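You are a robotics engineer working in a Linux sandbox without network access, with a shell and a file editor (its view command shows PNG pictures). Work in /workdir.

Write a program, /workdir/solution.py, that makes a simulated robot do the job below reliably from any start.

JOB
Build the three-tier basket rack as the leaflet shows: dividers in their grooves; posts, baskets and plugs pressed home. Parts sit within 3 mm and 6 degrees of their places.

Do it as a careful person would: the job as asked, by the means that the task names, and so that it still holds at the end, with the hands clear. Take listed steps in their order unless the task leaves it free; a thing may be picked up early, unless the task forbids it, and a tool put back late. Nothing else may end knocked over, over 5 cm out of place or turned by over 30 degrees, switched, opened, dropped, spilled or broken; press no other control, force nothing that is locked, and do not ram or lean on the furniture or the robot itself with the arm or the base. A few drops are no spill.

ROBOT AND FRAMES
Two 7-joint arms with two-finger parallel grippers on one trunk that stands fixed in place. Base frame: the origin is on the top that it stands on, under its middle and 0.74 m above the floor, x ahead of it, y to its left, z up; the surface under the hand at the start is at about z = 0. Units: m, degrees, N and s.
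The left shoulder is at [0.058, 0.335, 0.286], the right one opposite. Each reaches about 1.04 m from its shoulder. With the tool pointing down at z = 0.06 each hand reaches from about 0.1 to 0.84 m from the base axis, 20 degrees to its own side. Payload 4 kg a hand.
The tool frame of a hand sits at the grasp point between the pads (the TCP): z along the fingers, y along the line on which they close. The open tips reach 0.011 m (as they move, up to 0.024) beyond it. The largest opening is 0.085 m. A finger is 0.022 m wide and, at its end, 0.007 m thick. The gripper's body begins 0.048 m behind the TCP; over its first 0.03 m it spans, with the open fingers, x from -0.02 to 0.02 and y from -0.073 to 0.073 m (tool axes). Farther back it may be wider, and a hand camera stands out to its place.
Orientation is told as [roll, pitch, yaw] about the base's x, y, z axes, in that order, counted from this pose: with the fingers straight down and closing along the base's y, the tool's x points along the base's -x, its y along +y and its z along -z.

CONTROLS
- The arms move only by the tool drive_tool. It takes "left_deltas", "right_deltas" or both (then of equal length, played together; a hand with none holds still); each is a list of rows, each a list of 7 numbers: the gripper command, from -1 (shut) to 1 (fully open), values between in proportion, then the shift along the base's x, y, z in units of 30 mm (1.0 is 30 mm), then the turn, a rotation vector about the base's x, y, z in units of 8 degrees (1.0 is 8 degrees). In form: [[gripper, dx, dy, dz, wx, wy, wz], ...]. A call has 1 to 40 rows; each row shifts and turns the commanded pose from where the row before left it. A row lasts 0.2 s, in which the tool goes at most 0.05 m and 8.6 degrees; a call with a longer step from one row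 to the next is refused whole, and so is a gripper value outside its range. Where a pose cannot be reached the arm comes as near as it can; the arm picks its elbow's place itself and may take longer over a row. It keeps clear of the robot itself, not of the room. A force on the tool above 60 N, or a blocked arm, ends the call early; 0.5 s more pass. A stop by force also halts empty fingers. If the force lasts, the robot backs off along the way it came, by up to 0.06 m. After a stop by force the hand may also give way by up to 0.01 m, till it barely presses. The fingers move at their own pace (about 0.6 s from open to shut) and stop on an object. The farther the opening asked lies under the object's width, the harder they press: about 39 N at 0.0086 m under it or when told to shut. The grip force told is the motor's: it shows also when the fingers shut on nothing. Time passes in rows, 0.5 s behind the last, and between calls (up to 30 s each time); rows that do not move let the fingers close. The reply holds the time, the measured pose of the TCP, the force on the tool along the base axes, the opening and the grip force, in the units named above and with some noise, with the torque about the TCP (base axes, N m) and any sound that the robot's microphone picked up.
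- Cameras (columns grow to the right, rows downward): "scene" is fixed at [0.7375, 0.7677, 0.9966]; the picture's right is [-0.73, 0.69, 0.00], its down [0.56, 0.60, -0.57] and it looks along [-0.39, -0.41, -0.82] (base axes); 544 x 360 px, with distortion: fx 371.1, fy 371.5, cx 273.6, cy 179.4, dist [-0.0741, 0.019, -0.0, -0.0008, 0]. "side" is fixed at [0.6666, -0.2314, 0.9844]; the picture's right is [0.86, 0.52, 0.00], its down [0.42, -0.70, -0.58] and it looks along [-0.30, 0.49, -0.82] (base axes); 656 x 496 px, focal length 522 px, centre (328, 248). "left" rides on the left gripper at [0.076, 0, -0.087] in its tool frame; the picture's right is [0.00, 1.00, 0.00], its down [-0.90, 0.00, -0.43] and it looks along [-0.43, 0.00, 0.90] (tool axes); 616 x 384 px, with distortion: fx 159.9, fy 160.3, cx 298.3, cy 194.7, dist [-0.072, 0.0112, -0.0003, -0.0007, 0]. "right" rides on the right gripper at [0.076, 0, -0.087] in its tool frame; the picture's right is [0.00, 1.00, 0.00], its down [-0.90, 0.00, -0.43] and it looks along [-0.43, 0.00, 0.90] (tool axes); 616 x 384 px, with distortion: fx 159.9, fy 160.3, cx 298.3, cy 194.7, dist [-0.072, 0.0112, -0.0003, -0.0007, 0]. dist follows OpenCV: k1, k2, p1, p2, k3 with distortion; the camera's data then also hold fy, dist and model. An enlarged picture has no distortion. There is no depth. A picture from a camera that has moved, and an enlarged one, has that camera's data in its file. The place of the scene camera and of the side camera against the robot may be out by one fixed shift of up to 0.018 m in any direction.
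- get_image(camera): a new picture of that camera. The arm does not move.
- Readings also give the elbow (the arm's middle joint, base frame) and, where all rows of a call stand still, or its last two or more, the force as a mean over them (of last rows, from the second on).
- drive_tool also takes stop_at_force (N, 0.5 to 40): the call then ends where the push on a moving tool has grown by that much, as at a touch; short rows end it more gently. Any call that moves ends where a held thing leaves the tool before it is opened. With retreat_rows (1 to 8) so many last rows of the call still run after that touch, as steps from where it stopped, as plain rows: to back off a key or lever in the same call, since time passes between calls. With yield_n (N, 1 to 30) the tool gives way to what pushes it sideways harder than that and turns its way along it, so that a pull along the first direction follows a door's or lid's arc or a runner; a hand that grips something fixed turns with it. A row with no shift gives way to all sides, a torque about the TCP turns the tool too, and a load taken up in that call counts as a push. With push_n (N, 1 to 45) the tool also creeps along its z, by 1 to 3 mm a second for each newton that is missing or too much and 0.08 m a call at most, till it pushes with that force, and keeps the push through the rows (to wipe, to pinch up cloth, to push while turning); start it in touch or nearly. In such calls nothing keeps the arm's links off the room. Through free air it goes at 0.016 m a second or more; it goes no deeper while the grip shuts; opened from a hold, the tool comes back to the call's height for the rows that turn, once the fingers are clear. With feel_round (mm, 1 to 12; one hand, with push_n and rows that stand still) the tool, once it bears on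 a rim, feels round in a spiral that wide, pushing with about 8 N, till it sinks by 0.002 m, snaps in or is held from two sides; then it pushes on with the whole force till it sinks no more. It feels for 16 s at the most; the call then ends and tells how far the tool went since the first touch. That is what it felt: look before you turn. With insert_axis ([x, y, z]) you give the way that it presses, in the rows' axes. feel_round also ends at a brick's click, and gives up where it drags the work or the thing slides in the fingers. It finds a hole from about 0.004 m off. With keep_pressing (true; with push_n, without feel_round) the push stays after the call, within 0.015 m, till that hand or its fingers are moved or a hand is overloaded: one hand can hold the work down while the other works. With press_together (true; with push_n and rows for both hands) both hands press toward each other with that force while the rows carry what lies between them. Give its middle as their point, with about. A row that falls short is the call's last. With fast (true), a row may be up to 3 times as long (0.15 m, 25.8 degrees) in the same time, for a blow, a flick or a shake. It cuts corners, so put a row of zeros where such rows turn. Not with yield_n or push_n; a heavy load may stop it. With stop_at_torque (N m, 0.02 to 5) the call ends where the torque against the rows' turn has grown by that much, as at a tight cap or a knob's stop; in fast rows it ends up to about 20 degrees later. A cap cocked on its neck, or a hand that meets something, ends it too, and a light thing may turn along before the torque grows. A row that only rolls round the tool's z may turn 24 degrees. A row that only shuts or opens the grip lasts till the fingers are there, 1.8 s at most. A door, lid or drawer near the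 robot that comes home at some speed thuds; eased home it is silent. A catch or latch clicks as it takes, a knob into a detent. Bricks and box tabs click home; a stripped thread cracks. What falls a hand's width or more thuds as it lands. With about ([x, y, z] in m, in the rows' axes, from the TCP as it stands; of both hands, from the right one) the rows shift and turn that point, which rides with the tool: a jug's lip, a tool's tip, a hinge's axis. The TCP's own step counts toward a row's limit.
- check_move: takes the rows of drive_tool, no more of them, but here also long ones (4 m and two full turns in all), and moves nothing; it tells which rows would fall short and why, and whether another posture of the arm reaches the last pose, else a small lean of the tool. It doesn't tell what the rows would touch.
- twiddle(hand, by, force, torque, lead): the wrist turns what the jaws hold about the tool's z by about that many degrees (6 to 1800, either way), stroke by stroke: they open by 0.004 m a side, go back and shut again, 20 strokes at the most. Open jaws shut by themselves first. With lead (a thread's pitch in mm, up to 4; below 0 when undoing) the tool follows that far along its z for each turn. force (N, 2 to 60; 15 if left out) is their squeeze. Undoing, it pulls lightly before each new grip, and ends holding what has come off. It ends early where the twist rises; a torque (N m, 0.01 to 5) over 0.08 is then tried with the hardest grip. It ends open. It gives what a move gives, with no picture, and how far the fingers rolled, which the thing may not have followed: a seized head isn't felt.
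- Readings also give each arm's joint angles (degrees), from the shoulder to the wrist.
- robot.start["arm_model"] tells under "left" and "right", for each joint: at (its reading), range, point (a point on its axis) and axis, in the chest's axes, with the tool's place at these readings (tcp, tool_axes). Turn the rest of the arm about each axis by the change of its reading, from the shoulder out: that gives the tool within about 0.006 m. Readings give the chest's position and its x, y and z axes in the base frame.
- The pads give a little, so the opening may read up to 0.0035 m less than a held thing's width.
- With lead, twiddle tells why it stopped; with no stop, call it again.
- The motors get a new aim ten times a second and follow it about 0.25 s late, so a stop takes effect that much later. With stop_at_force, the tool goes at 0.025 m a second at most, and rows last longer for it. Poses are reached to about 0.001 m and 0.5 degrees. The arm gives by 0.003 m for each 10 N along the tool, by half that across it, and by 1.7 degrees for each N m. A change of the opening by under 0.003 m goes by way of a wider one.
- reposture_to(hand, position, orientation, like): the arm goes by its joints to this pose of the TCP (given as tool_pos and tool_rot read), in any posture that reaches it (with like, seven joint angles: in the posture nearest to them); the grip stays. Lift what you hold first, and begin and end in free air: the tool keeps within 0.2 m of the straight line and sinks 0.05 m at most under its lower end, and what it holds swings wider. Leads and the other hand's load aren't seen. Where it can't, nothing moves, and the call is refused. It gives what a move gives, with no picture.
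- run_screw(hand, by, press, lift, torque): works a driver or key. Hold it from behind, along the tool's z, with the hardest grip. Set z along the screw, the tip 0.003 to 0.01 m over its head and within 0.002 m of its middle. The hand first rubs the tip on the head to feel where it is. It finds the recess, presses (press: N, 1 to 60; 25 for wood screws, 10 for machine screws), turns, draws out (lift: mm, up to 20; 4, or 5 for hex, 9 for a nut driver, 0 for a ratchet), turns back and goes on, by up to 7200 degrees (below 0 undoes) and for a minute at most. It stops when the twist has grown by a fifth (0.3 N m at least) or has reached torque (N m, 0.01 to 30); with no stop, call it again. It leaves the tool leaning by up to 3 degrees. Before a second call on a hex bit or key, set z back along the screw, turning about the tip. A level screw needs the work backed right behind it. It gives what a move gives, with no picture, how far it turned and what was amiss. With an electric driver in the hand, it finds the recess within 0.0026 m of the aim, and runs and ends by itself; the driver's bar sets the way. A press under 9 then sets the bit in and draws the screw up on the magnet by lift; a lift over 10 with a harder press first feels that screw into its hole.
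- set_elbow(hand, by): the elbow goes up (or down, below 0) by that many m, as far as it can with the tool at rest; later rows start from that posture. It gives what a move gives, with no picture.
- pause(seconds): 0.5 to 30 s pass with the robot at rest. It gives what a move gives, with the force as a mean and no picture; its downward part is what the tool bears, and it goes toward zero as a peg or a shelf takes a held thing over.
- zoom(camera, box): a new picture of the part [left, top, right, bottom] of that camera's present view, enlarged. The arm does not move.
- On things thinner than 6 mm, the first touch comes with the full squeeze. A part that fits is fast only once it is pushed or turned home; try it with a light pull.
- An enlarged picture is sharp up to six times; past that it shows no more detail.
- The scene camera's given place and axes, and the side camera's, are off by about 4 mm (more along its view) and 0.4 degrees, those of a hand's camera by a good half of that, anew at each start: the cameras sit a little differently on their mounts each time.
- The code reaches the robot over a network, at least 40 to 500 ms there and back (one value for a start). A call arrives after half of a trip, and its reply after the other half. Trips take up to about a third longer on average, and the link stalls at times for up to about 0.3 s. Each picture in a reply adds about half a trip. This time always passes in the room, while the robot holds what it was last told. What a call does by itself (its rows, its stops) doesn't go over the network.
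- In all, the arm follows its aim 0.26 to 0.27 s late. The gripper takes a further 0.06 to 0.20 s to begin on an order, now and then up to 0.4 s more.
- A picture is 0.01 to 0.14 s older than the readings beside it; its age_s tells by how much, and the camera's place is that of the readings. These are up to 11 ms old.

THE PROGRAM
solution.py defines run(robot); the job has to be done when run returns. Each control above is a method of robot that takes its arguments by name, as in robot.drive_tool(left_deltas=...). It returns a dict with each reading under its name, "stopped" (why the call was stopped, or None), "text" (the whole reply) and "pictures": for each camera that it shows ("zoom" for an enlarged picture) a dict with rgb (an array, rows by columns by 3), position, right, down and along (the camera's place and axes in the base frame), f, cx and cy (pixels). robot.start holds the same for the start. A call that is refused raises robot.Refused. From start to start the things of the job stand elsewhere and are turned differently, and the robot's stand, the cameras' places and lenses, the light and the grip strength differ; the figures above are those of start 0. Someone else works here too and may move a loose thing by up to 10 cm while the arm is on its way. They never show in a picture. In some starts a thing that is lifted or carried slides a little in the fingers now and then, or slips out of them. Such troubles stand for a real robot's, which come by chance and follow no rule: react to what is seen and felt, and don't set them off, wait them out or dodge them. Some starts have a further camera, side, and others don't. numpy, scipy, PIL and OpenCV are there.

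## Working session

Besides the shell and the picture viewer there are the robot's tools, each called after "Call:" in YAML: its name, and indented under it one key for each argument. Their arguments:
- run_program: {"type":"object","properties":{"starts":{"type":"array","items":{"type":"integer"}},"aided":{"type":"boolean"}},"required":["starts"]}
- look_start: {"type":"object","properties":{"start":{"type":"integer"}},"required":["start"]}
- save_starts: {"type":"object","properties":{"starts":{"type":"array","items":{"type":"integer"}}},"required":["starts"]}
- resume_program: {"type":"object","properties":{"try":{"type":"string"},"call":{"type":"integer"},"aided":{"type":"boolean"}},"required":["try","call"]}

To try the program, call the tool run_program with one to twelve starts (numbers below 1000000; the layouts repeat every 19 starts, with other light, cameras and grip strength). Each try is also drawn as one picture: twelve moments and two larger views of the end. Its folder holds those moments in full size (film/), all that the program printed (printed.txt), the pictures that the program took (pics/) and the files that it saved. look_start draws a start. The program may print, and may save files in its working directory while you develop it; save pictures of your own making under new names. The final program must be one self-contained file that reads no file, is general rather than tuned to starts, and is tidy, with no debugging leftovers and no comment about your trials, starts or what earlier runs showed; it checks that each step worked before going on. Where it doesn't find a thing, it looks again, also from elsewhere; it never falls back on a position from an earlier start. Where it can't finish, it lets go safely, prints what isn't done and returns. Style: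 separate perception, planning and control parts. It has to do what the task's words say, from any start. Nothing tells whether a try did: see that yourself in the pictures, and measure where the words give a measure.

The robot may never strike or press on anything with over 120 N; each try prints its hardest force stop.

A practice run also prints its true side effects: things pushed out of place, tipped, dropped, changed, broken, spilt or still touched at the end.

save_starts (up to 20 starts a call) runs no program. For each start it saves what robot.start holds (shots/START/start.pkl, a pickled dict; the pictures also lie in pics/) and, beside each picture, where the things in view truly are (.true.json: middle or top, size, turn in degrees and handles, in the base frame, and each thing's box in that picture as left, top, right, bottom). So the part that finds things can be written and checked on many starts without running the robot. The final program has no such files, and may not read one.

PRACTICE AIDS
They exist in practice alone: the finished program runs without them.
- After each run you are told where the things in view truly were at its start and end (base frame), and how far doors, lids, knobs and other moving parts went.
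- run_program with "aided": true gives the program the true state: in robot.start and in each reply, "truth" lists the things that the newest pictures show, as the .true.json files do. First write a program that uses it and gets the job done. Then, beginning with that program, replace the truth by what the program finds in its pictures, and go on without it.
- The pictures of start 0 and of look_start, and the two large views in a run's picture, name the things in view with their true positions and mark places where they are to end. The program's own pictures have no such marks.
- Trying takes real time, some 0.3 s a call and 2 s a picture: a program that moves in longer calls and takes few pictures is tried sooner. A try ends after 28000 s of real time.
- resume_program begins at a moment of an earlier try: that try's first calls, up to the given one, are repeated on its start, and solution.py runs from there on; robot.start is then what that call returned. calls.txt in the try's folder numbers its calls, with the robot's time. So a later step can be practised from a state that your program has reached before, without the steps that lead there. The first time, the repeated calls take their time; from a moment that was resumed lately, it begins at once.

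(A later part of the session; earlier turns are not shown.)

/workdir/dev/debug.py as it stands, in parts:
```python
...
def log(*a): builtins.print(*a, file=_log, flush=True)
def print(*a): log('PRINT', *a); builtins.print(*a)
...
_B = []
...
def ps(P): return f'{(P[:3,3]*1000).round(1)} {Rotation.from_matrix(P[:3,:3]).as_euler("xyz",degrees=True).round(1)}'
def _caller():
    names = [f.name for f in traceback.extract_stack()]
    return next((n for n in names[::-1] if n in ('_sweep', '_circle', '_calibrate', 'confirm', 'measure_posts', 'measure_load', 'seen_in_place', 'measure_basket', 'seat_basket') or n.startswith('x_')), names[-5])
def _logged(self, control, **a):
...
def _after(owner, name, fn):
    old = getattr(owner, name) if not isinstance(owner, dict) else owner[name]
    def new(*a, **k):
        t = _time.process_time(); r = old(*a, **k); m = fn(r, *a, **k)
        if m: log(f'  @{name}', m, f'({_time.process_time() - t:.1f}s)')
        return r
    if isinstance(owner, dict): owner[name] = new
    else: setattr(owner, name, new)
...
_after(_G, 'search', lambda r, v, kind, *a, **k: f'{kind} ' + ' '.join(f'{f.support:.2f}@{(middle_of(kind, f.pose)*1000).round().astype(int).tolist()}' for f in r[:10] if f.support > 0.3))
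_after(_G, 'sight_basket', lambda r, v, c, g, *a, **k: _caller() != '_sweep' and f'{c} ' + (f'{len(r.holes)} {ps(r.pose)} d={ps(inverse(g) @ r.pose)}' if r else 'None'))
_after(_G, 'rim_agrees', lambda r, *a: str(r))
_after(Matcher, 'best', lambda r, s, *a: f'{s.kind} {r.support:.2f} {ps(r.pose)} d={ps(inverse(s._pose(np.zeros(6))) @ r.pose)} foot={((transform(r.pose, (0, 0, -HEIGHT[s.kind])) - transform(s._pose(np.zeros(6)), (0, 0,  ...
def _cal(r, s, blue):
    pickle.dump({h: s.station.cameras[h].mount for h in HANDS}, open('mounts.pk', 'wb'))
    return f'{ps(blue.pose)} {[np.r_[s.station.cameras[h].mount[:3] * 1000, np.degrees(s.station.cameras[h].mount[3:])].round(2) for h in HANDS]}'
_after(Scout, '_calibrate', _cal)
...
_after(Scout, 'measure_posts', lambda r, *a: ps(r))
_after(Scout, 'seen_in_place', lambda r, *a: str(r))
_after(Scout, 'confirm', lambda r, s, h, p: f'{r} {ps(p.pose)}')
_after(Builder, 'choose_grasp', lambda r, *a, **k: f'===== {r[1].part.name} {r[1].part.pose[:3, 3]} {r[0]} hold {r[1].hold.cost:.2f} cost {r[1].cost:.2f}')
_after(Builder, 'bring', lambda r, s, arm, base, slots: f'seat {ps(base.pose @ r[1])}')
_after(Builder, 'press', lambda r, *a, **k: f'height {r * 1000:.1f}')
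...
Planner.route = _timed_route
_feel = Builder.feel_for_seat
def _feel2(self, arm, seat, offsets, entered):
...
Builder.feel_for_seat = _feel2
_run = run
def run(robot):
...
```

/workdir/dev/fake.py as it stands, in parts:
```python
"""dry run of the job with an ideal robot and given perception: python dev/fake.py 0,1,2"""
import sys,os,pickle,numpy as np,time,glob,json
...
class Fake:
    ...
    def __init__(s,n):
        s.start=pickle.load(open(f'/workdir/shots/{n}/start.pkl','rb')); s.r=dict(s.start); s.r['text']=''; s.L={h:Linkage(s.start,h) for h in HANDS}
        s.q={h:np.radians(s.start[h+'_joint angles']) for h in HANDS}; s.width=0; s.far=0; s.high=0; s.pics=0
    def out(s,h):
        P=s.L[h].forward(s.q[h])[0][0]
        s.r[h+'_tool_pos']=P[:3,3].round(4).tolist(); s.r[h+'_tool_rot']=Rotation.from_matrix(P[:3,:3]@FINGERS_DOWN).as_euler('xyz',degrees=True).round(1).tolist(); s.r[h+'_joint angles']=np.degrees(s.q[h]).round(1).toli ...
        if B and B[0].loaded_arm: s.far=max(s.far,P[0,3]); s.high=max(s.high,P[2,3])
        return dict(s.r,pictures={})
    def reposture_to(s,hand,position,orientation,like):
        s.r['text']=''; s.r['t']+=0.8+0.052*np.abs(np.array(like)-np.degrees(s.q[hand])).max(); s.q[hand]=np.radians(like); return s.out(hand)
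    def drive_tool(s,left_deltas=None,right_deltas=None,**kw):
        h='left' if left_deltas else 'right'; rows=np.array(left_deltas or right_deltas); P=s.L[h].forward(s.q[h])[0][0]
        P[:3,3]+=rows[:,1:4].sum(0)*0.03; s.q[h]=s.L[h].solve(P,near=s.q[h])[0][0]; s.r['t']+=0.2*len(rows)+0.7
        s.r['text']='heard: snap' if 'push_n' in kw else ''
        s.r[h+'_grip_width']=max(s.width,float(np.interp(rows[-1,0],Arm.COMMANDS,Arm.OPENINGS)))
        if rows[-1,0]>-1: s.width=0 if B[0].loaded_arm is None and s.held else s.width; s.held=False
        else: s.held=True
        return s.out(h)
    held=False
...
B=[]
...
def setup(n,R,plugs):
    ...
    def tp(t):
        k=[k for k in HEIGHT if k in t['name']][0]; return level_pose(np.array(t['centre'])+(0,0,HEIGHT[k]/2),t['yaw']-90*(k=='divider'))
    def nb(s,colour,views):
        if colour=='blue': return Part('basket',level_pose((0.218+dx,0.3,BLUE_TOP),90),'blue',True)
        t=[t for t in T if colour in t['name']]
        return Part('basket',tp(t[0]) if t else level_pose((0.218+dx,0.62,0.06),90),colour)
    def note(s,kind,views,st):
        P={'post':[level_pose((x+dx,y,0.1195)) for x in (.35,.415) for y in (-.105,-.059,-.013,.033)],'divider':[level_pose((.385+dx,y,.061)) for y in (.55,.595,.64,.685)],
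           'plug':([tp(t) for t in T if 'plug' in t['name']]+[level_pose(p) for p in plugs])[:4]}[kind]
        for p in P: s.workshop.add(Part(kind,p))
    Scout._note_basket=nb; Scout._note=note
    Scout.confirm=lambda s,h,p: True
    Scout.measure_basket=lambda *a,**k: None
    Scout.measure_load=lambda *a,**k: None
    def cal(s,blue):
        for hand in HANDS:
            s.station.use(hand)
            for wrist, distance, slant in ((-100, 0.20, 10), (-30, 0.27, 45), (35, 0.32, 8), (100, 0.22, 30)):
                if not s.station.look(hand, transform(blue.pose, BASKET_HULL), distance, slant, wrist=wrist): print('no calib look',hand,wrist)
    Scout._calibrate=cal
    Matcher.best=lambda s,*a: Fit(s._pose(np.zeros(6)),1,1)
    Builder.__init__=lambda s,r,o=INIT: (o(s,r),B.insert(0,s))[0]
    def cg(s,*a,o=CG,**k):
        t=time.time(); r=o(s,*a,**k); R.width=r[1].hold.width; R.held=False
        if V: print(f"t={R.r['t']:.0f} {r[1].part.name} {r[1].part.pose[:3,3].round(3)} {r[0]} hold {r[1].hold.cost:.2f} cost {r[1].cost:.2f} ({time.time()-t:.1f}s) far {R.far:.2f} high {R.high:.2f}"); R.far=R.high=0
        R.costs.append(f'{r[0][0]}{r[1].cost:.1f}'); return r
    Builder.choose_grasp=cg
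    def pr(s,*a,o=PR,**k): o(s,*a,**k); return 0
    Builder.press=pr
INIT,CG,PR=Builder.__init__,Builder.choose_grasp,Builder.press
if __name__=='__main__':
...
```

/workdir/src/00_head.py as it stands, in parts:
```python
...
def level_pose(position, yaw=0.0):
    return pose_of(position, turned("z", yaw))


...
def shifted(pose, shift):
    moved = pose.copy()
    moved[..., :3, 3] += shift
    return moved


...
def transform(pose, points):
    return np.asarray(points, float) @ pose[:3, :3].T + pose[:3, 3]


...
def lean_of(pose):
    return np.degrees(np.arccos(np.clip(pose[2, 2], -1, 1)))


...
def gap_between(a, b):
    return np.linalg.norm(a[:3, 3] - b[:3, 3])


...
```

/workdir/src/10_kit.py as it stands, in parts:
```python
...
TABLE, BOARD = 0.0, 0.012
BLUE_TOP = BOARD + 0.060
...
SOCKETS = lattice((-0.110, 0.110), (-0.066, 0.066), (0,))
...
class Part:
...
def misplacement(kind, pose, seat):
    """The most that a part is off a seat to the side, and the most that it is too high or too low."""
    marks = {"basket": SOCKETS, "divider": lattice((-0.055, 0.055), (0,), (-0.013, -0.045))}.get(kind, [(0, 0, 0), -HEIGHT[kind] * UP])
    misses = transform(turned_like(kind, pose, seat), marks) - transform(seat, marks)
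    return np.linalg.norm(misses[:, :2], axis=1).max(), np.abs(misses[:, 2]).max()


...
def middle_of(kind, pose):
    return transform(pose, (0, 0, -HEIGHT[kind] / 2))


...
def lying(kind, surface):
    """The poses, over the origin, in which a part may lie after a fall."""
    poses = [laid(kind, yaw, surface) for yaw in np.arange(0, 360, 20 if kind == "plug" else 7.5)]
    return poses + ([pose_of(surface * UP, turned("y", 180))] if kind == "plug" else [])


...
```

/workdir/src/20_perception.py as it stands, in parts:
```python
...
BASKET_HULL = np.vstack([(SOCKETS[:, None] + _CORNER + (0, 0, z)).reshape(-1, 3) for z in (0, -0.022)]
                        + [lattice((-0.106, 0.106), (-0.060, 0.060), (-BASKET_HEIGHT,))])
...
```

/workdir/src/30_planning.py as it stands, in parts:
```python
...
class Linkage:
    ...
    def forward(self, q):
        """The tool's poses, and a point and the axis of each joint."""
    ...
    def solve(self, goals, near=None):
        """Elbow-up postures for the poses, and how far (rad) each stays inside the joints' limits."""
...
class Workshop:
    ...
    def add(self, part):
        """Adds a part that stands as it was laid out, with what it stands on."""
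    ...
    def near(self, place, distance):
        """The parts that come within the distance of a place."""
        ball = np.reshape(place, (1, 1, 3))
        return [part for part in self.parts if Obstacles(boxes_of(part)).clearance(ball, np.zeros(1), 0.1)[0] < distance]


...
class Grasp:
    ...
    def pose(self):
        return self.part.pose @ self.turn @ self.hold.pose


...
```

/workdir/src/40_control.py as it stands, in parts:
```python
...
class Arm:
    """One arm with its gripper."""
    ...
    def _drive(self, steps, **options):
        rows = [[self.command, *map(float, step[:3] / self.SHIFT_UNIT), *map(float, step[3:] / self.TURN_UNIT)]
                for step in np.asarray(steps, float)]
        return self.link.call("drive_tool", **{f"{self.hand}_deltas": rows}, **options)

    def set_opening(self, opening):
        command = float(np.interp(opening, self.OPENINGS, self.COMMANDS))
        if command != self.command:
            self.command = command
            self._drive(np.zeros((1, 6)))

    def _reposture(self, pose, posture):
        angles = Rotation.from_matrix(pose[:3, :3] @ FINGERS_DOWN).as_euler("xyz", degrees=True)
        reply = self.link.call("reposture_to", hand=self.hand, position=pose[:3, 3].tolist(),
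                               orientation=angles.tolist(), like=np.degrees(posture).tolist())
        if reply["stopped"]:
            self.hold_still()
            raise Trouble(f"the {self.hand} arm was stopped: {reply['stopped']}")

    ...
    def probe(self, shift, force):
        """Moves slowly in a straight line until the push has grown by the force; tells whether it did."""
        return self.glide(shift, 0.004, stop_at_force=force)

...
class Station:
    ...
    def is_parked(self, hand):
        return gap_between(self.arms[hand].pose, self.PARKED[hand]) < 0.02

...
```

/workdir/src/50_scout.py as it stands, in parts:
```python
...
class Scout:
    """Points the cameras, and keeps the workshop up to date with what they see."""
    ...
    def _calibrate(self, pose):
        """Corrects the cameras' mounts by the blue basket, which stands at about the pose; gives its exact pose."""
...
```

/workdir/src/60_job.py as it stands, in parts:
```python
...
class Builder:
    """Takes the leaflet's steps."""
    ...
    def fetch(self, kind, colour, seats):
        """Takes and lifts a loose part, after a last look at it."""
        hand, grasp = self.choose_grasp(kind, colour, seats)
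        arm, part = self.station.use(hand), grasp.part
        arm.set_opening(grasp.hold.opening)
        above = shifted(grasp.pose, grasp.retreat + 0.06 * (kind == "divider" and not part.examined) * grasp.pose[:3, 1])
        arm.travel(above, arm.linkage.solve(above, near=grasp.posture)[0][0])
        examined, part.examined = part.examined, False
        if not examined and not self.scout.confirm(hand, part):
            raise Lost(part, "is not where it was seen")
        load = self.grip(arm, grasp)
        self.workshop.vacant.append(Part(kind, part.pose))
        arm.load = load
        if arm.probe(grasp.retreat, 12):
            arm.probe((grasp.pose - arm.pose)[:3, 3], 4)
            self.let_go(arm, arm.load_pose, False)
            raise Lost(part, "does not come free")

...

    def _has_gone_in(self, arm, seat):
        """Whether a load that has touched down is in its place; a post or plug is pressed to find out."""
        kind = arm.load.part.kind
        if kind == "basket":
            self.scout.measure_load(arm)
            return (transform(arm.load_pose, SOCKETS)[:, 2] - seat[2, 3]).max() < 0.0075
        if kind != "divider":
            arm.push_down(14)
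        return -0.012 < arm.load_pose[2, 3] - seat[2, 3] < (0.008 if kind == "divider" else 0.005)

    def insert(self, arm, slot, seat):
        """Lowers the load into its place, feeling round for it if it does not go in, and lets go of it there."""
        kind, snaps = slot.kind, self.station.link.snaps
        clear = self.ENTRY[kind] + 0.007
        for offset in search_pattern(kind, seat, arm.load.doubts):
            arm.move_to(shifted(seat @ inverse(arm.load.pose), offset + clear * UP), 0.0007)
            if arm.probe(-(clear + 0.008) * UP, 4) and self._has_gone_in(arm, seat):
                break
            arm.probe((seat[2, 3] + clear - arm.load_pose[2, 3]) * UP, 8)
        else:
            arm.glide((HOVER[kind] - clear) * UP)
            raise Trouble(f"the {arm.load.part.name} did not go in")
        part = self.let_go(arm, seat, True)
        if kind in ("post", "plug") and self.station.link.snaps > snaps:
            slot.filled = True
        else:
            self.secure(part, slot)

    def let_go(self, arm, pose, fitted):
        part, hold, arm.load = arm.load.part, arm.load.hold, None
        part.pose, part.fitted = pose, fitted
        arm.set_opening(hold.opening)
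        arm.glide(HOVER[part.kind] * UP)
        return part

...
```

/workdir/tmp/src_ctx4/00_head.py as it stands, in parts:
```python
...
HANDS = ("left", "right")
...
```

```bash
cd /workdir && cat > dev/ed.py <<'EOF'
def edit(path,*pairs):
    path='/workdir/'+path; s=open(path).read()
    for old,new in pairs:
        if isinstance(old,tuple):
            i=s.index(old[0]); old=s[i:s.index(old[1],i+1)] if old[1] else s[i:]
        assert old in s,(path,old); s=s.replace(old,new,1)
    open(path,'w').write(s)
EOF
python - <<'EOF'
exec(open('dev/ed.py').read())
edit('src/60_job.py',
('''        self.workshop.vacant.append(Part(kind, part.pose))
        arm.load = load
        if arm.probe(grasp.retreat, 12):
            arm.probe((grasp.pose - arm.pose)[:3, 3], 4)
            self.let_go(arm, arm.load_pose, False)
''','''        self.workshop.vacant.append(Part(kind, part.pose))
        arm.load, start = load, arm.pose
        if arm.probe(grasp.retreat, 12):
            arm.probe((start - arm.pose)[:3, 3], 4)
            self.let_go(arm, self.workshop.vacant.pop().pose, False)
'''),
('def _has_gone_in(self, arm, seat):','def _has_gone_in(self, arm, seat, snaps):'),
('return (transform(arm.load_pose, SOCKETS)[:, 2] - seat[2, 3]).max() < 0.0075','return self.station.link.snaps > snaps or misplacement(kind, arm.load_pose, seat)[1] < 0.006'),
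('self._has_gone_in(arm, seat)','self._has_gone_in(arm, seat, snaps)'))
edit('dev/debug.py',
("('_sweep', '_circle', '_calibrate', 'confirm', 'measure_posts', 'measure_load', 'seen_in_place', 'measure_basket', 'seat_basket')","('_sweep', '_shots', '_examine', '_calibrate', 'confirm', 'measure_posts', '_side_view', 'measure_load', 'inspect', 'bring', 'survey')"),
("_caller() != '_sweep'","_caller() not in ('_sweep', 'survey', '_calibrate')"),
("_after(_G, 'rim_agrees', lambda r, *a: str(r))","_after(_G, 'rim_agrees', lambda r, *a: _caller() != 'survey' and str(r))\n_after(_G, 'pin_down', lambda r, v, kind, pose: f'{kind} {r.support:.2f} {ps(r.pose)} mid {(middle_of(kind, r.pose) * 1000).round(1)} lean {lean_of(r.pose):.0f} from {(middle_of(kind, pose) * 1000).round()} lean {lean_of(pose):.0f}')\n_after(_G, 'plan_offer', lambda r, *a: str(r and ps(r[0])))"),
("lambda r, s, *a: f'{s.kind} {r.support","lambda r, s, *a: _caller() != '_examine' and f'{s.kind} {r.support"),
("def _cal(r, s, blue):","def _cal(r, s, pose):"),("{ps(blue.pose)}","{ps(r)}"),
("_after(Scout, 'seen_in_place', lambda r, *a: str(r))","_after(Scout, 'inspect', lambda r, s, kind, c, seat: 'None' if r is None else f'{kind} off {(np.array(misplacement(kind, r, seat)) * 1000).round(1)}')\n_after(Scout, 'find', lambda r, *a: 'None' if r is None else f'{r.name} {ps(r.pose)}')"),
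("hold {r[1].hold.cost:.2f} cost","hold {r[1].hold.cost:.2f} passing={r[1].hold.passing} cost"),
("ps(base.pose @ r[1])","ps(r[1])"),
(("_feel = Builder.feel_for_seat","_run = run"),'''_gone = Builder._has_gone_in
def _gone2(self, arm, seat, snaps):
    d0 = (arm.load_pose - seat)[:3, 3] * 1000; r = _gone(self, arm, seat, snaps)
    log('  @entered', arm.load.part.kind, r, 'touch', d0.round(1), 'then', ((arm.load_pose - seat)[:3, 3] * 1000).round(1)); return r
Builder._has_gone_in = _gone2
'''),
("""            if _B:
""","""            if _B:
                q['mount'] = _B[0].station.cameras[a['camera']].mount.copy()
"""))
EOF
cat > dev/drops.py <<'EOF'


# deliberate drops, to practise the recovery
DROP = {"divider": 0.5, "post": 0.4, "basket": 0.4, "plug": 0.6}
Builder.MOST_FAILURES = 16
_rng = [None]
_dropped = set()
def _release(arm, shift):
    load = arm.load; arm.load = None
    log('  @DROP', load.part.name, 'at', (arm.pose @ load.pose)[:3, 3])
    arm.command = float(np.interp(load.hold.width + 0.02, arm.OPENINGS, arm.COMMANDS)); arm._drive(np.tile(np.r_[shift, 0, 0, 0] / 3, (3, 1)))
    arm.load = load; arm.set_opening(0)
_travel = Arm.travel
def _travel2(self, pose, posture=None):
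    load = self.load
    if _rng[0] is None: _rng[0] = np.random.default_rng(int(abs(self.link.robot.start['left_tool_pos'][0]) * 1e4) + SEED)
    rng = _rng[0]
    if load and not getattr(load, 'seen', False) and not load.doubts:
        load.seen = True
        if rng.random() < DROP[load.part.kind]:
            route = [self.posture] + self.planner.route(self.posture, posture, self.opening, load)
            ends = np.cumsum([0] + [np.abs(b - a).max() for a, b in zip(route, route[1:])])
            u = np.clip(rng.uniform(-0.1, 1.15), 0, 1) * ends[-1]
            at = lambda u: np.array([np.interp(u, ends, column) for column in np.array(route).T])
            for e, q in zip(ends[1:], route[1:]):
                if e < u: self._reposture(self.linkage.forward(q)[0][0], q)
            if u > 0: self._reposture(self.linkage.forward(at(u))[0][0], at(u))
            ahead = self.linkage.forward(at(u + 0.12))[0][0][:3, 3] - self.pose[:3, 3]
            _release(self, ahead * (u > 0))
    return _travel(self, pose, posture)
Arm.travel = _travel2
SEED = 0
EOF
python - <<'EOF'
exec(open('/workdir/dev/ed.py').read())
edit('dev/fake.py',
(("    def nb(s,colour,views):","    Scout._note_basket=nb"),'''    def nb(s,colour,views):
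        t=[t for t in T if colour in t['name']]
        if colour=='blue': s.workshop.add(Part('basket',s._calibrate(level_pose((0.218+dx,0.3,BLUE_TOP),90)),'blue',True))
        else: s.workshop.add(Part('basket',tp(t[0]) if t else level_pose((0.218+dx,0.62,0.06),90),colour))
    def note(s,kind,fits):
        P={'post':[level_pose((x+dx,y,0.1195)) for x in (.35,.415) for y in (-.105,-.059,-.013,.033)],'divider':[level_pose((.385+dx,y,.061)) for y in (.55,.595,.64,.685)],
           'plug':([tp(t) for t in T if 'plug' in t['name']]+[level_pose(p) for p in plugs])[:4]}[kind]
        rng=np.random.default_rng(n)
        for i,p in enumerate(P):
            s.workshop.add(Part(kind,p))
            if FALL and i%2==0:
                while True:
                    q=shifted(lying(kind,BOARD)[-rng.integers(1,18)*(1 if kind=='plug' else 2) if i else -1],(rng.uniform(.12,.46),rng.uniform(-.1,.6),0))
                    if len(s.workshop.near(middle_of(kind,q),0.03 if kind=='plug' else 0.06))==1: break
                [x for x in s.workshop.parts if x.kind==kind][-1].pose=q
    globals()['search']=lambda *a,**k: []
    Scout.inspect=lambda s,kind,c,seat: seat
    def fd(s,kind,c,place,seats): print('FIND',kind); return None
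    Scout.find=fd
'''),
("    def cal(s,blue):","    def cal(s,pose):"),
("transform(blue.pose, BASKET_HULL), distance, slant, wrist=wrist): print('no calib look',hand,wrist)","transform(pose, BASKET_HULL), distance, slant, wrist=wrist): print('no calib look',hand,wrist)\n        return pose"),
("R.width=r[1].hold.width; R.held=False","pass"),
("    def pr(s,*a,o=PR,**k)","    def gr(s,arm,grasp,o=GR):\n        R.width[arm.hand]=grasp.hold.width; return o(s,arm,grasp)\n    Builder.grip=gr\n    def pr(s,*a,o=PR,**k)"),
("INIT,CG,PR=Builder.__init__,Builder.choose_grasp,Builder.press","INIT,CG,PR,GR=Builder.__init__,Builder.choose_grasp,Builder.press,Builder.grip\nFALL=os.environ.get('FALL')"),
("s.width=0; s.far","s.width={h:0 for h in HANDS}; s.far"),
(("        P[:3,3]+=rows","        return s.out(h)"),'''        d=rows[:,1:4].sum(0)*0.03; s.r['stopped']=None; arm=B[0].station.arms[h]
        if kw.get('stop_at_force') in (3,4) and d[2]<0: d[2]+=0.008 if kw['stop_at_force']==4 else 0.004; s.r['stopped']='force'
        if kw.get('stop_at_force')==2.5: d*=0.75
        P[:3,3]+=d; s.q[h]=s.L[h].solve(P,near=s.q[h])[0][0]; s.r['t']+=0.2*len(rows)+0.7
        s.r['text']='heard: snap' if 'push_n' in kw else ''
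        s.r[h+'_grip_width']=max(s.width[h],float(np.interp(rows[-1,0],Arm.COMMANDS,Arm.OPENINGS)))
        if rows[-1,0]>-1 and s.held.get(h): s.width[h]=0
        s.held[h]=rows[-1,0]==-1 and s.width[h]>0
'''),
("    held=False","    held={}"),
("s.r['text']=''; s.r['t']+=0.8","s.r['text']=''; s.r['stopped']=None; s.r['t']+=0.8"))
EOF
export OMP_NUM_THREADS=1; (timeout 550 python -u dev/fake.py 1 v > tmp/f1.txt 2>&1 &  FALL=1 timeout 550 python -u dev/fake.py 0 v > tmp/f2.txt 2>&1; wait); cat tmp/f1.txt tmp/f2.txt
```

```text
Traceback (most recent call last):
  File "/workdir/dev/fake.py", line 91, in <module>
    t=time.time(); run(R); print(n,' '.join(R.costs),f"sim {R.r['t']:.0f} wall {time.time()-t:.0f} pics {R.pics} far {R.far:.2f}")
                   ~~~^^^
  File "<string>", line 2139, in run
  File "<string>", line 1890, in build
  File "<string>", line 1677, in survey
  File "<string>", line 1665, in _sweep
  File "<string>", line 1653, in _look
TypeError: numpy boolean subtract, the `-` operator, is not supported, use the bitwise_xor, the `^` operator, or the logical_xor function instead.
Traceback (most recent call last):
  File "/workdir/dev/fake.py", line 91, in <module>
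    t=time.time(); run(R); print(n,' '.join(R.costs),f"sim {R.r['t']:.0f} wall {time.time()-t:.0f} pics {R.pics} far {R.far:.2f}")
                   ~~~^^^
  File "<string>", line 2139, in run
  File "<string>", line 1890, in build
  File "<string>", line 1677, in survey
  File "<string>", line 1665, in _sweep
  File "<string>", line 1653, in _look
TypeError: numpy boolean subtract, the `-` operator, is not supported, use the bitwise_xor, the `^` operator, or the logical_xor function instead.
```

```bash
cd /workdir && python - <<'EOF'
exec(open('/workdir/dev/ed.py').read())
edit('src/40_control.py',("return gap_between(self.arms[hand].pose, self.PARKED[hand]) < 0.02","return bool(gap_between(self.arms[hand].pose, self.PARKED[hand]) < 0.02)"))
EOF
export OMP_NUM_THREADS=1; (timeout 550 python -u dev/fake.py 1 v > tmp/f1.txt 2>&1 &  FALL=1 timeout 550 python -u dev/fake.py 0 v > tmp/f2.txt 2>&1; wait); cat tmp/f1.txt tmp/f2.txt
```

```text
t=104 divider [0.385 0.64  0.061] left hold 1.00 cost 2.73 (2.1s) far 0.00 high 0.00
t=135 divider [0.385 0.595 0.061] left hold 1.00 cost 2.97 (1.7s) far 0.38 high 0.24
t=158 post [0.35  0.033 0.12 ] left hold 0.16 cost 1.36 (1.0s) far 0.38 high 0.19
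t=184 post [ 0.35  -0.013  0.12 ] left hold 0.16 cost 1.59 (2.1s) far 0.35 high 0.22
t=214 post [ 0.35  -0.059  0.12 ] left hold 0.48 cost 2.28 (3.2s) far 0.35 high 0.22
t=242 post [ 0.35  -0.105  0.12 ] left hold 1.04 cost 2.74 (5.0s) far 0.35 high 0.22
t=276 pink basket [0.14  0.013 0.06 ] left hold 0.00 cost 1.41 (1.2s) far 0.36 high 0.22
t=316 divider [0.385 0.685 0.061] left hold 0.72 cost 1.69 (2.1s) far 0.33 high 0.23
t=344 post [0.415 0.033 0.12 ] left hold 0.16 cost 1.37 (2.1s) far 0.39 high 0.24
t=369 post [ 0.415 -0.013  0.12 ] left hold 0.16 cost 1.48 (2.2s) far 0.41 high 0.32
t=395 post [ 0.415 -0.059  0.12 ] left hold 0.16 cost 1.62 (4.8s) far 0.41 high 0.32
t=423 post [ 0.415 -0.105  0.12 ] left hold 0.16 cost 1.95 (3.1s) far 0.41 high 0.32
t=455 yellow basket [0.219 0.633 0.06 ] left hold 0.00 cost 0.99 (1.4s) far 0.41 high 0.32
t=494 divider [0.385 0.55  0.061] left hold 0.00 cost 1.30 (1.1s) far 0.34 high 0.40
t=528 plug [0.171 0.147 0.035] left hold 2.08 cost 2.97 (2.5s) far 0.39 high 0.39
t=558 plug [0.417 0.482 0.036] left hold 0.00 cost 0.74 (1.5s) far 0.28 high 0.36
t=585 plug [ 0.35  -0.189  0.024] left hold 0.00 cost 1.05 (0.9s) far 0.42 high 0.36
t=612 plug [ 0.488 -0.151  0.023] left hold 0.83 cost 2.15 (2.4s) far 0.35 high 0.36
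The rack is built.
1 l2.7 l3.0 l1.4 l1.6 l2.3 l2.7 l1.4 l1.7 l1.4 l1.5 l1.6 l2.0 l1.0 l1.3 l3.0 l0.7 l1.1 l2.1 sim 649 wall 61 pics 34 far 0.49
t=105 divider [0.434 0.126 0.013] right hold 2.00 cost 2.36 (0.4s) far 0.00 high 0.00
t=160 divider [0.438 0.274 0.013] left hold 2.00 cost 2.35 (0.3s) far 0.51 high 0.38
t=215 post [0.449 0.532 0.021] left hold 0.00 cost 3.95 (3.8s) far 0.46 high 0.38
t=253 post [0.429 0.406 0.021] left hold 0.60 cost 2.71 (3.8s) far 0.43 high 0.22
t=290 post [0.331 0.243 0.021] left hold 2.00 cost 2.46 (1.1s) far 0.42 high 0.22
t=346 post [0.427 0.334 0.021] right hold 0.60 cost 1.80 (2.1s) far 0.50 high 0.43
t=388 pink basket [ 0.192 -0.032  0.06 ] right hold 0.00 cost 1.39 (0.7s) far 0.44 high 0.33
t=426 divider [0.385 0.595 0.061] left hold 0.40 cost 1.65 (1.1s) far 0.32 high 0.24
t=457 post [0.35  0.033 0.12 ] left hold 0.16 cost 1.31 (1.4s) far 0.39 high 0.24
t=482 post [0.415 0.033 0.12 ] left hold 0.16 cost 1.42 (1.4s) far 0.35 high 0.32
t=508 post [ 0.35  -0.059  0.12 ] left hold 0.16 cost 1.63 (3.6s) far 0.41 high 0.32
t=537 post [ 0.415 -0.059  0.12 ] left hold 0.16 cost 1.90 (3.2s) far 0.35 high 0.32
t=569 yellow basket [0.218 0.605 0.06 ] left hold 0.00 cost 0.93 (1.5s) far 0.41 high 0.32
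t=608 divider [0.385 0.685 0.061] left hold 0.00 cost 1.42 (1.5s) far 0.33 high 0.41
t=643 plug [0.303 0.125 0.022] left hold 2.00 cost 3.10 (1.8s) far 0.39 high 0.36
t=699 plug [0.484 0.213 0.024] right hold 0.00 cost 0.72 (1.9s) far 0.52 high 0.38
t=724 plug [ 0.488 -0.151  0.023] left hold 0.83 cost 2.13 (5.5s) far 0.48 high 0.41
plug on the yellow basket: the plug cannot be taken where it is thought to be
FIND plug
FIND plug
Stopped: a further plug is not to be seen.
Not done: the plug on the yellow basket.
0 r2.4 l2.4 l4.0 l2.7 l2.5 r1.8 r1.4 l1.7 l1.3 l1.4 l1.6 l1.9 l0.9 l1.4 l3.1 r0.7 l2.1 sim 768 wall 89 pics 33 far 0.49
```

```bash
cd /workdir && wc -l src/*.py dev/* 2>/dev/null; cat src/00_head.py src/10_kit.py
```

```text
   114 src/00_head.py
   149 src/10_kit.py
   265 src/20_perception.py
   332 src/25_edges.py
   556 src/30_planning.py
   209 src/40_control.py
   236 src/50_scout.py
   283 src/60_job.py
     5 dev/build
    99 dev/debug.py
    32 dev/drops.py
   124 dev/e1.py
   153 dev/e2.py
     7 dev/ed.py
    91 dev/fake.py
    12 dev/fake2.py
    44 dev/geo1.py
    38 dev/geo2.py
    33 dev/geo3.py
    16 dev/geo4.py
    10 dev/geo5.py
    46 dev/kin.py
    34 dev/kin_only.py
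     3 dev/lg
    11 dev/lg2
    63 dev/lib0.py
     5 dev/mm
    41 dev/off.py
    21 dev/s1.py
     7 dev/tags
  3039 total
"""Builds the three-tier basket rack.

The parts of this file, in order: the kit's measures, perception, planning, control and the job.
Poses are 4 x 4 matrices in the base frame; lengths are in m, angles in degrees unless named otherwise.
"""
import heapq
import itertools
from contextlib import contextmanager
from dataclasses import dataclass, replace

import cv2
import numpy as np
from scipy.optimize import least_squares
from scipy.spatial.transform import Rotation

HANDS = ("left", "right")
UP = np.array([0.0, 0.0, 1.0])


class Trouble(Exception):
    """A step did not work."""


class Lost(Trouble):
    """A part is not where it was thought to be; it may be round the place."""

    def __init__(self, part, what, place=None):
        super().__init__(f"the {part.name} {what}")
        self.part, self.place = part, part.pose[:3, 3] if place is None else place


class Hopeless(Exception):
    """The job cannot go on."""


# ======================================================================================
# Poses
# ======================================================================================

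def pose_of(position=(0, 0, 0), rotation=None):
    pose = np.eye(4)
    pose[:3, 3] = position
    if rotation is not None:
        pose[:3, :3] = rotation
    return pose


def turned(axes, angles):
    return Rotation.from_euler(axes, angles, degrees=True).as_matrix()


def level_pose(position, yaw=0.0):
    return pose_of(position, turned("z", yaw))


FINGERS_DOWN = np.diag([-1.0, 1.0, -1.0])


def tool_pose(position, yaw=0.0, pitch=0.0, roll=0.0):
    return pose_of(position, turned("xyz", [roll, pitch, yaw]) @ FINGERS_DOWN)


def shifted(pose, shift):
    moved = pose.copy()
    moved[..., :3, 3] += shift
    return moved


def inverse(pose):
    return np.linalg.inv(pose)


def transform(pose, points):
    return np.asarray(points, float) @ pose[:3, :3].T + pose[:3, 3]


def nudged(pose, step):
    """The pose after a shift and a rotation vector (rad), both in its own axes."""
    return pose @ pose_of(step[:3], Rotation.from_rotvec(step[3:6]).as_matrix())


def yaw_of(pose):
    return bearing_of(pose[:3, 0])


def lean_of(pose):
    return np.degrees(np.arccos(np.clip(pose[2, 2], -1, 1)))


def angle_between(a, b):
    return np.degrees(Rotation.from_matrix(a[:3, :3].T @ b[:3, :3]).magnitude())


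def gap_between(a, b):
    return np.linalg.norm(a[:3, 3] - b[:3, 3])


def unit(vectors):
    vectors = np.asarray(vectors, float)
    return vectors / np.maximum(np.linalg.norm(vectors, axis=-1, keepdims=True), 1e-12)


def bearing_of(direction):
    return np.degrees(np.arctan2(direction[1], direction[0]))


def lattice(*axes):
    return np.array(list(itertools.product(*axes)), float)


def box_corners(middle, half):
    return np.asarray(middle, float) + lattice((-1, 1), (-1, 1), (-1, 1)) * half


# ======================================================================================
# The kit. Each part's frame sits in the middle of its top, z up, x along its long side.
# ======================================================================================

TABLE, BOARD = 0.0, 0.012
BLUE_TOP = BOARD + 0.060
RIM = (0.114, 0.068)
BASKET_HEIGHT = 0.048
SOCKETS = lattice((-0.110, 0.110), (-0.066, 0.066), (0,))
TIER = 0.105
POST_LENGTH, POST_RADIUS, SPIGOT = 0.105, 0.0085, 0.012
DIVIDER_HEIGHT = 0.049
PLUG_HEIGHT, PLUG_RADIUS, PLUG_DOME = 0.023, 0.010, 0.0125
HEIGHT = {"basket": BASKET_HEIGHT, "post": POST_LENGTH, "divider": DIVIDER_HEIGHT, "plug": PLUG_HEIGHT}
COUNT = {"basket": 3, "post": 8, "divider": 4, "plug": 4}

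# The room that is left free for the leaflet, which leans behind the kit, counted from the blue basket.
LEAFLET_PLACE, LEAFLET_HALF = (-0.183, 0.31, 0.068), (0.01, 0.22, 0.16)

# Solids as rounded boxes: middle, half sizes, rounding.
SOLIDS = {
    "basket": [((0, s * 0.071, -0.026), (0.115, 0.007, 0.022), 0) for s in (-1, 1)]
    + [((s * 0.115, 0, -0.024), (0.007, 0.078, 0.024), 0) for s in (-1, 1)]
    + [((0, 0, -0.046), (0.110, 0.066, 0.002), 0)],
    "post": [((0, 0, -POST_LENGTH / 2), (0, 0, POST_LENGTH / 2 - 0.006), POST_RADIUS)],
    "divider": [((0, 0, -0.031), (0.061, 0.0012, 0.018), 0), ((0, 0, -0.007), (0.018, 0.0012, 0.007), 0)],
    "plug": [((0, 0, -PLUG_HEIGHT / 2), (0, 0, 0.003), PLUG_RADIUS)],
    "leg": [((0, 0, -0.030), (0, 0, 0.020), 0.009), ((0, 0, -0.056), (0.008, 0.008, 0), 0.006)],
    "post holder": [((0, 0, -0.101), (0.014, 0.014, 0.006), 0.001)],
    "divider holder": [((0, 0, -0.040), (0.027, 0.008, 0.009), 0)],
    "ground": [((0, 0, -0.05), (1.5, 1.5, 0.05), 0)],
}


def _balls(points, radius):
    return np.column_stack([points, np.full(len(points), radius)])


# The same solids as balls (x, y, z, radius), for a part that is carried.
BALLS = {
    "basket": np.vstack([
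        _balls(lattice(np.linspace(-0.114, 0.114, 13), (-0.070, 0.070), (-0.008,)), 0.008),
        _balls(lattice((-0.114, 0.114), np.linspace(-0.05, 0.05, 6), (-0.008,)), 0.008),
        _balls(lattice(np.linspace(-0.099, 0.099, 11), np.linspace(-0.055, 0.055, 6), (-0.040,)), 0.008)]),
    "post": _balls(lattice((0,), (0,), np.linspace(-0.097, -0.008, 9)), POST_RADIUS),
    "divider": _balls(lattice(np.linspace(-0.057, 0.057, 11), (0,), (-0.045, -0.031, -0.017)), 0.004),
    "plug": _balls(lattice((0,), (0,), (-0.009, -0.014)), 0.009),
}


@dataclass(eq=False)
class Part:
    kind: str
    pose: np.ndarray
    colour: str = ""
    fitted: bool = False
    examined: bool = False

    @property
    def name(self):
        return f"{self.colour} {self.kind}".strip()

    @property
    def fallen(self):
        return lean_of(self.pose) > 35


def symmetries_of(kind):
    return np.array([level_pose((0, 0, 0), yaw) for yaw in range(0, 360, 15 if kind in ("post", "plug") else 180)])


def turned_like(kind, pose, other):
    """Of the poses that are the same for the part, the one nearest to another."""
    return min(pose @ symmetries_of(kind), key=lambda option: angle_between(option, other))


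def misplacement(kind, pose, seat):
    """The most that a part is off a seat to the side, and the most that it is too high or too low."""
    marks = {"basket": SOCKETS, "divider": lattice((-0.055, 0.055), (0,), (-0.013, -0.045))}.get(kind, [(0, 0, 0), -HEIGHT[kind] * UP])
    misses = transform(turned_like(kind, pose, seat), marks) - transform(seat, marks)
    return np.linalg.norm(misses[:, :2], axis=1).max(), np.abs(misses[:, 2]).max()


def is_home(kind, pose, seat):
    return np.less(misplacement(kind, pose, seat), (0.0045, 0.0025)).all()


def has_entered(kind, pose, seat):
    return np.less(misplacement(kind, pose, seat), (0.006, 0.009)).all()


def middle_of(kind, pose):
    return transform(pose, (0, 0, -HEIGHT[kind] / 2))


def corners_of(kind, pose, margin=0.0):
    """The corners of the boxes that hold a part."""
    return transform(pose, np.vstack([box_corners(middle, np.add(half, rounding + margin)) for middle, half, rounding in SOLIDS[kind]]))


def laid(kind, yaw, surface):
    """The pose of a part that lies over the origin: a divider on its face, another with its x down."""
    rotation = turned("z", yaw) @ turned("x" if kind == "divider" else "y", 90)
    rise = {"post": POST_RADIUS, "plug": PLUG_RADIUS, "divider": 0.0012}[kind]
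    return pose_of((surface + rise) * UP + rotation[:, 2] * HEIGHT[kind] / 2, rotation)


def standing(kind, surface):
    """The poses, over the origin, in which a part may stand on a surface or in its holder."""
    top = surface + HEIGHT[kind] + (0.0025 if kind == "post" else 0)
    return [level_pose(top * UP, yaw) for yaw in np.arange(0, 180, 7.5 if kind == "divider" else 180)]


def lying(kind, surface):
    """The poses, over the origin, in which a part may lie after a fall."""
    poses = [laid(kind, yaw, surface) for yaw in np.arange(0, 360, 20 if kind == "plug" else 7.5)]
    return poses + ([pose_of(surface * UP, turned("y", 180))] if kind == "plug" else [])


@dataclass(eq=False)
class Slot:
    """A part's place in the frame of the basket that bears it."""
    kind: str
    base: str
    pose: np.ndarray
    colour: str = ""
    filled: bool = False

    @property
    def name(self):
        return f"{self.colour} {self.kind} on the {self.base} basket".strip()


def leaflet():
    """The leaflet's steps after the first, which stands built; the slots of a step have no order."""
    def dividers(base, *places):
        return [Slot("divider", base, level_pose((x, 0, 0.004), 90)) for x in places]

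    def corners(kind, base, rise):
        return [Slot(kind, base, pose_of(socket + rise * UP)) for socket in SOCKETS]

    def basket(colour, base):
        return [Slot("basket", base, pose_of(TIER * UP), colour)]

    return [dividers("blue", -0.040, 0.040), corners("post", "blue", POST_LENGTH - SPIGOT), basket("pink", "blue"),
            dividers("pink", 0), corners("post", "pink", POST_LENGTH - SPIGOT), basket("yellow", "pink"),
            dividers("yellow", 0), corners("plug", "yellow", PLUG_DOME)]
```

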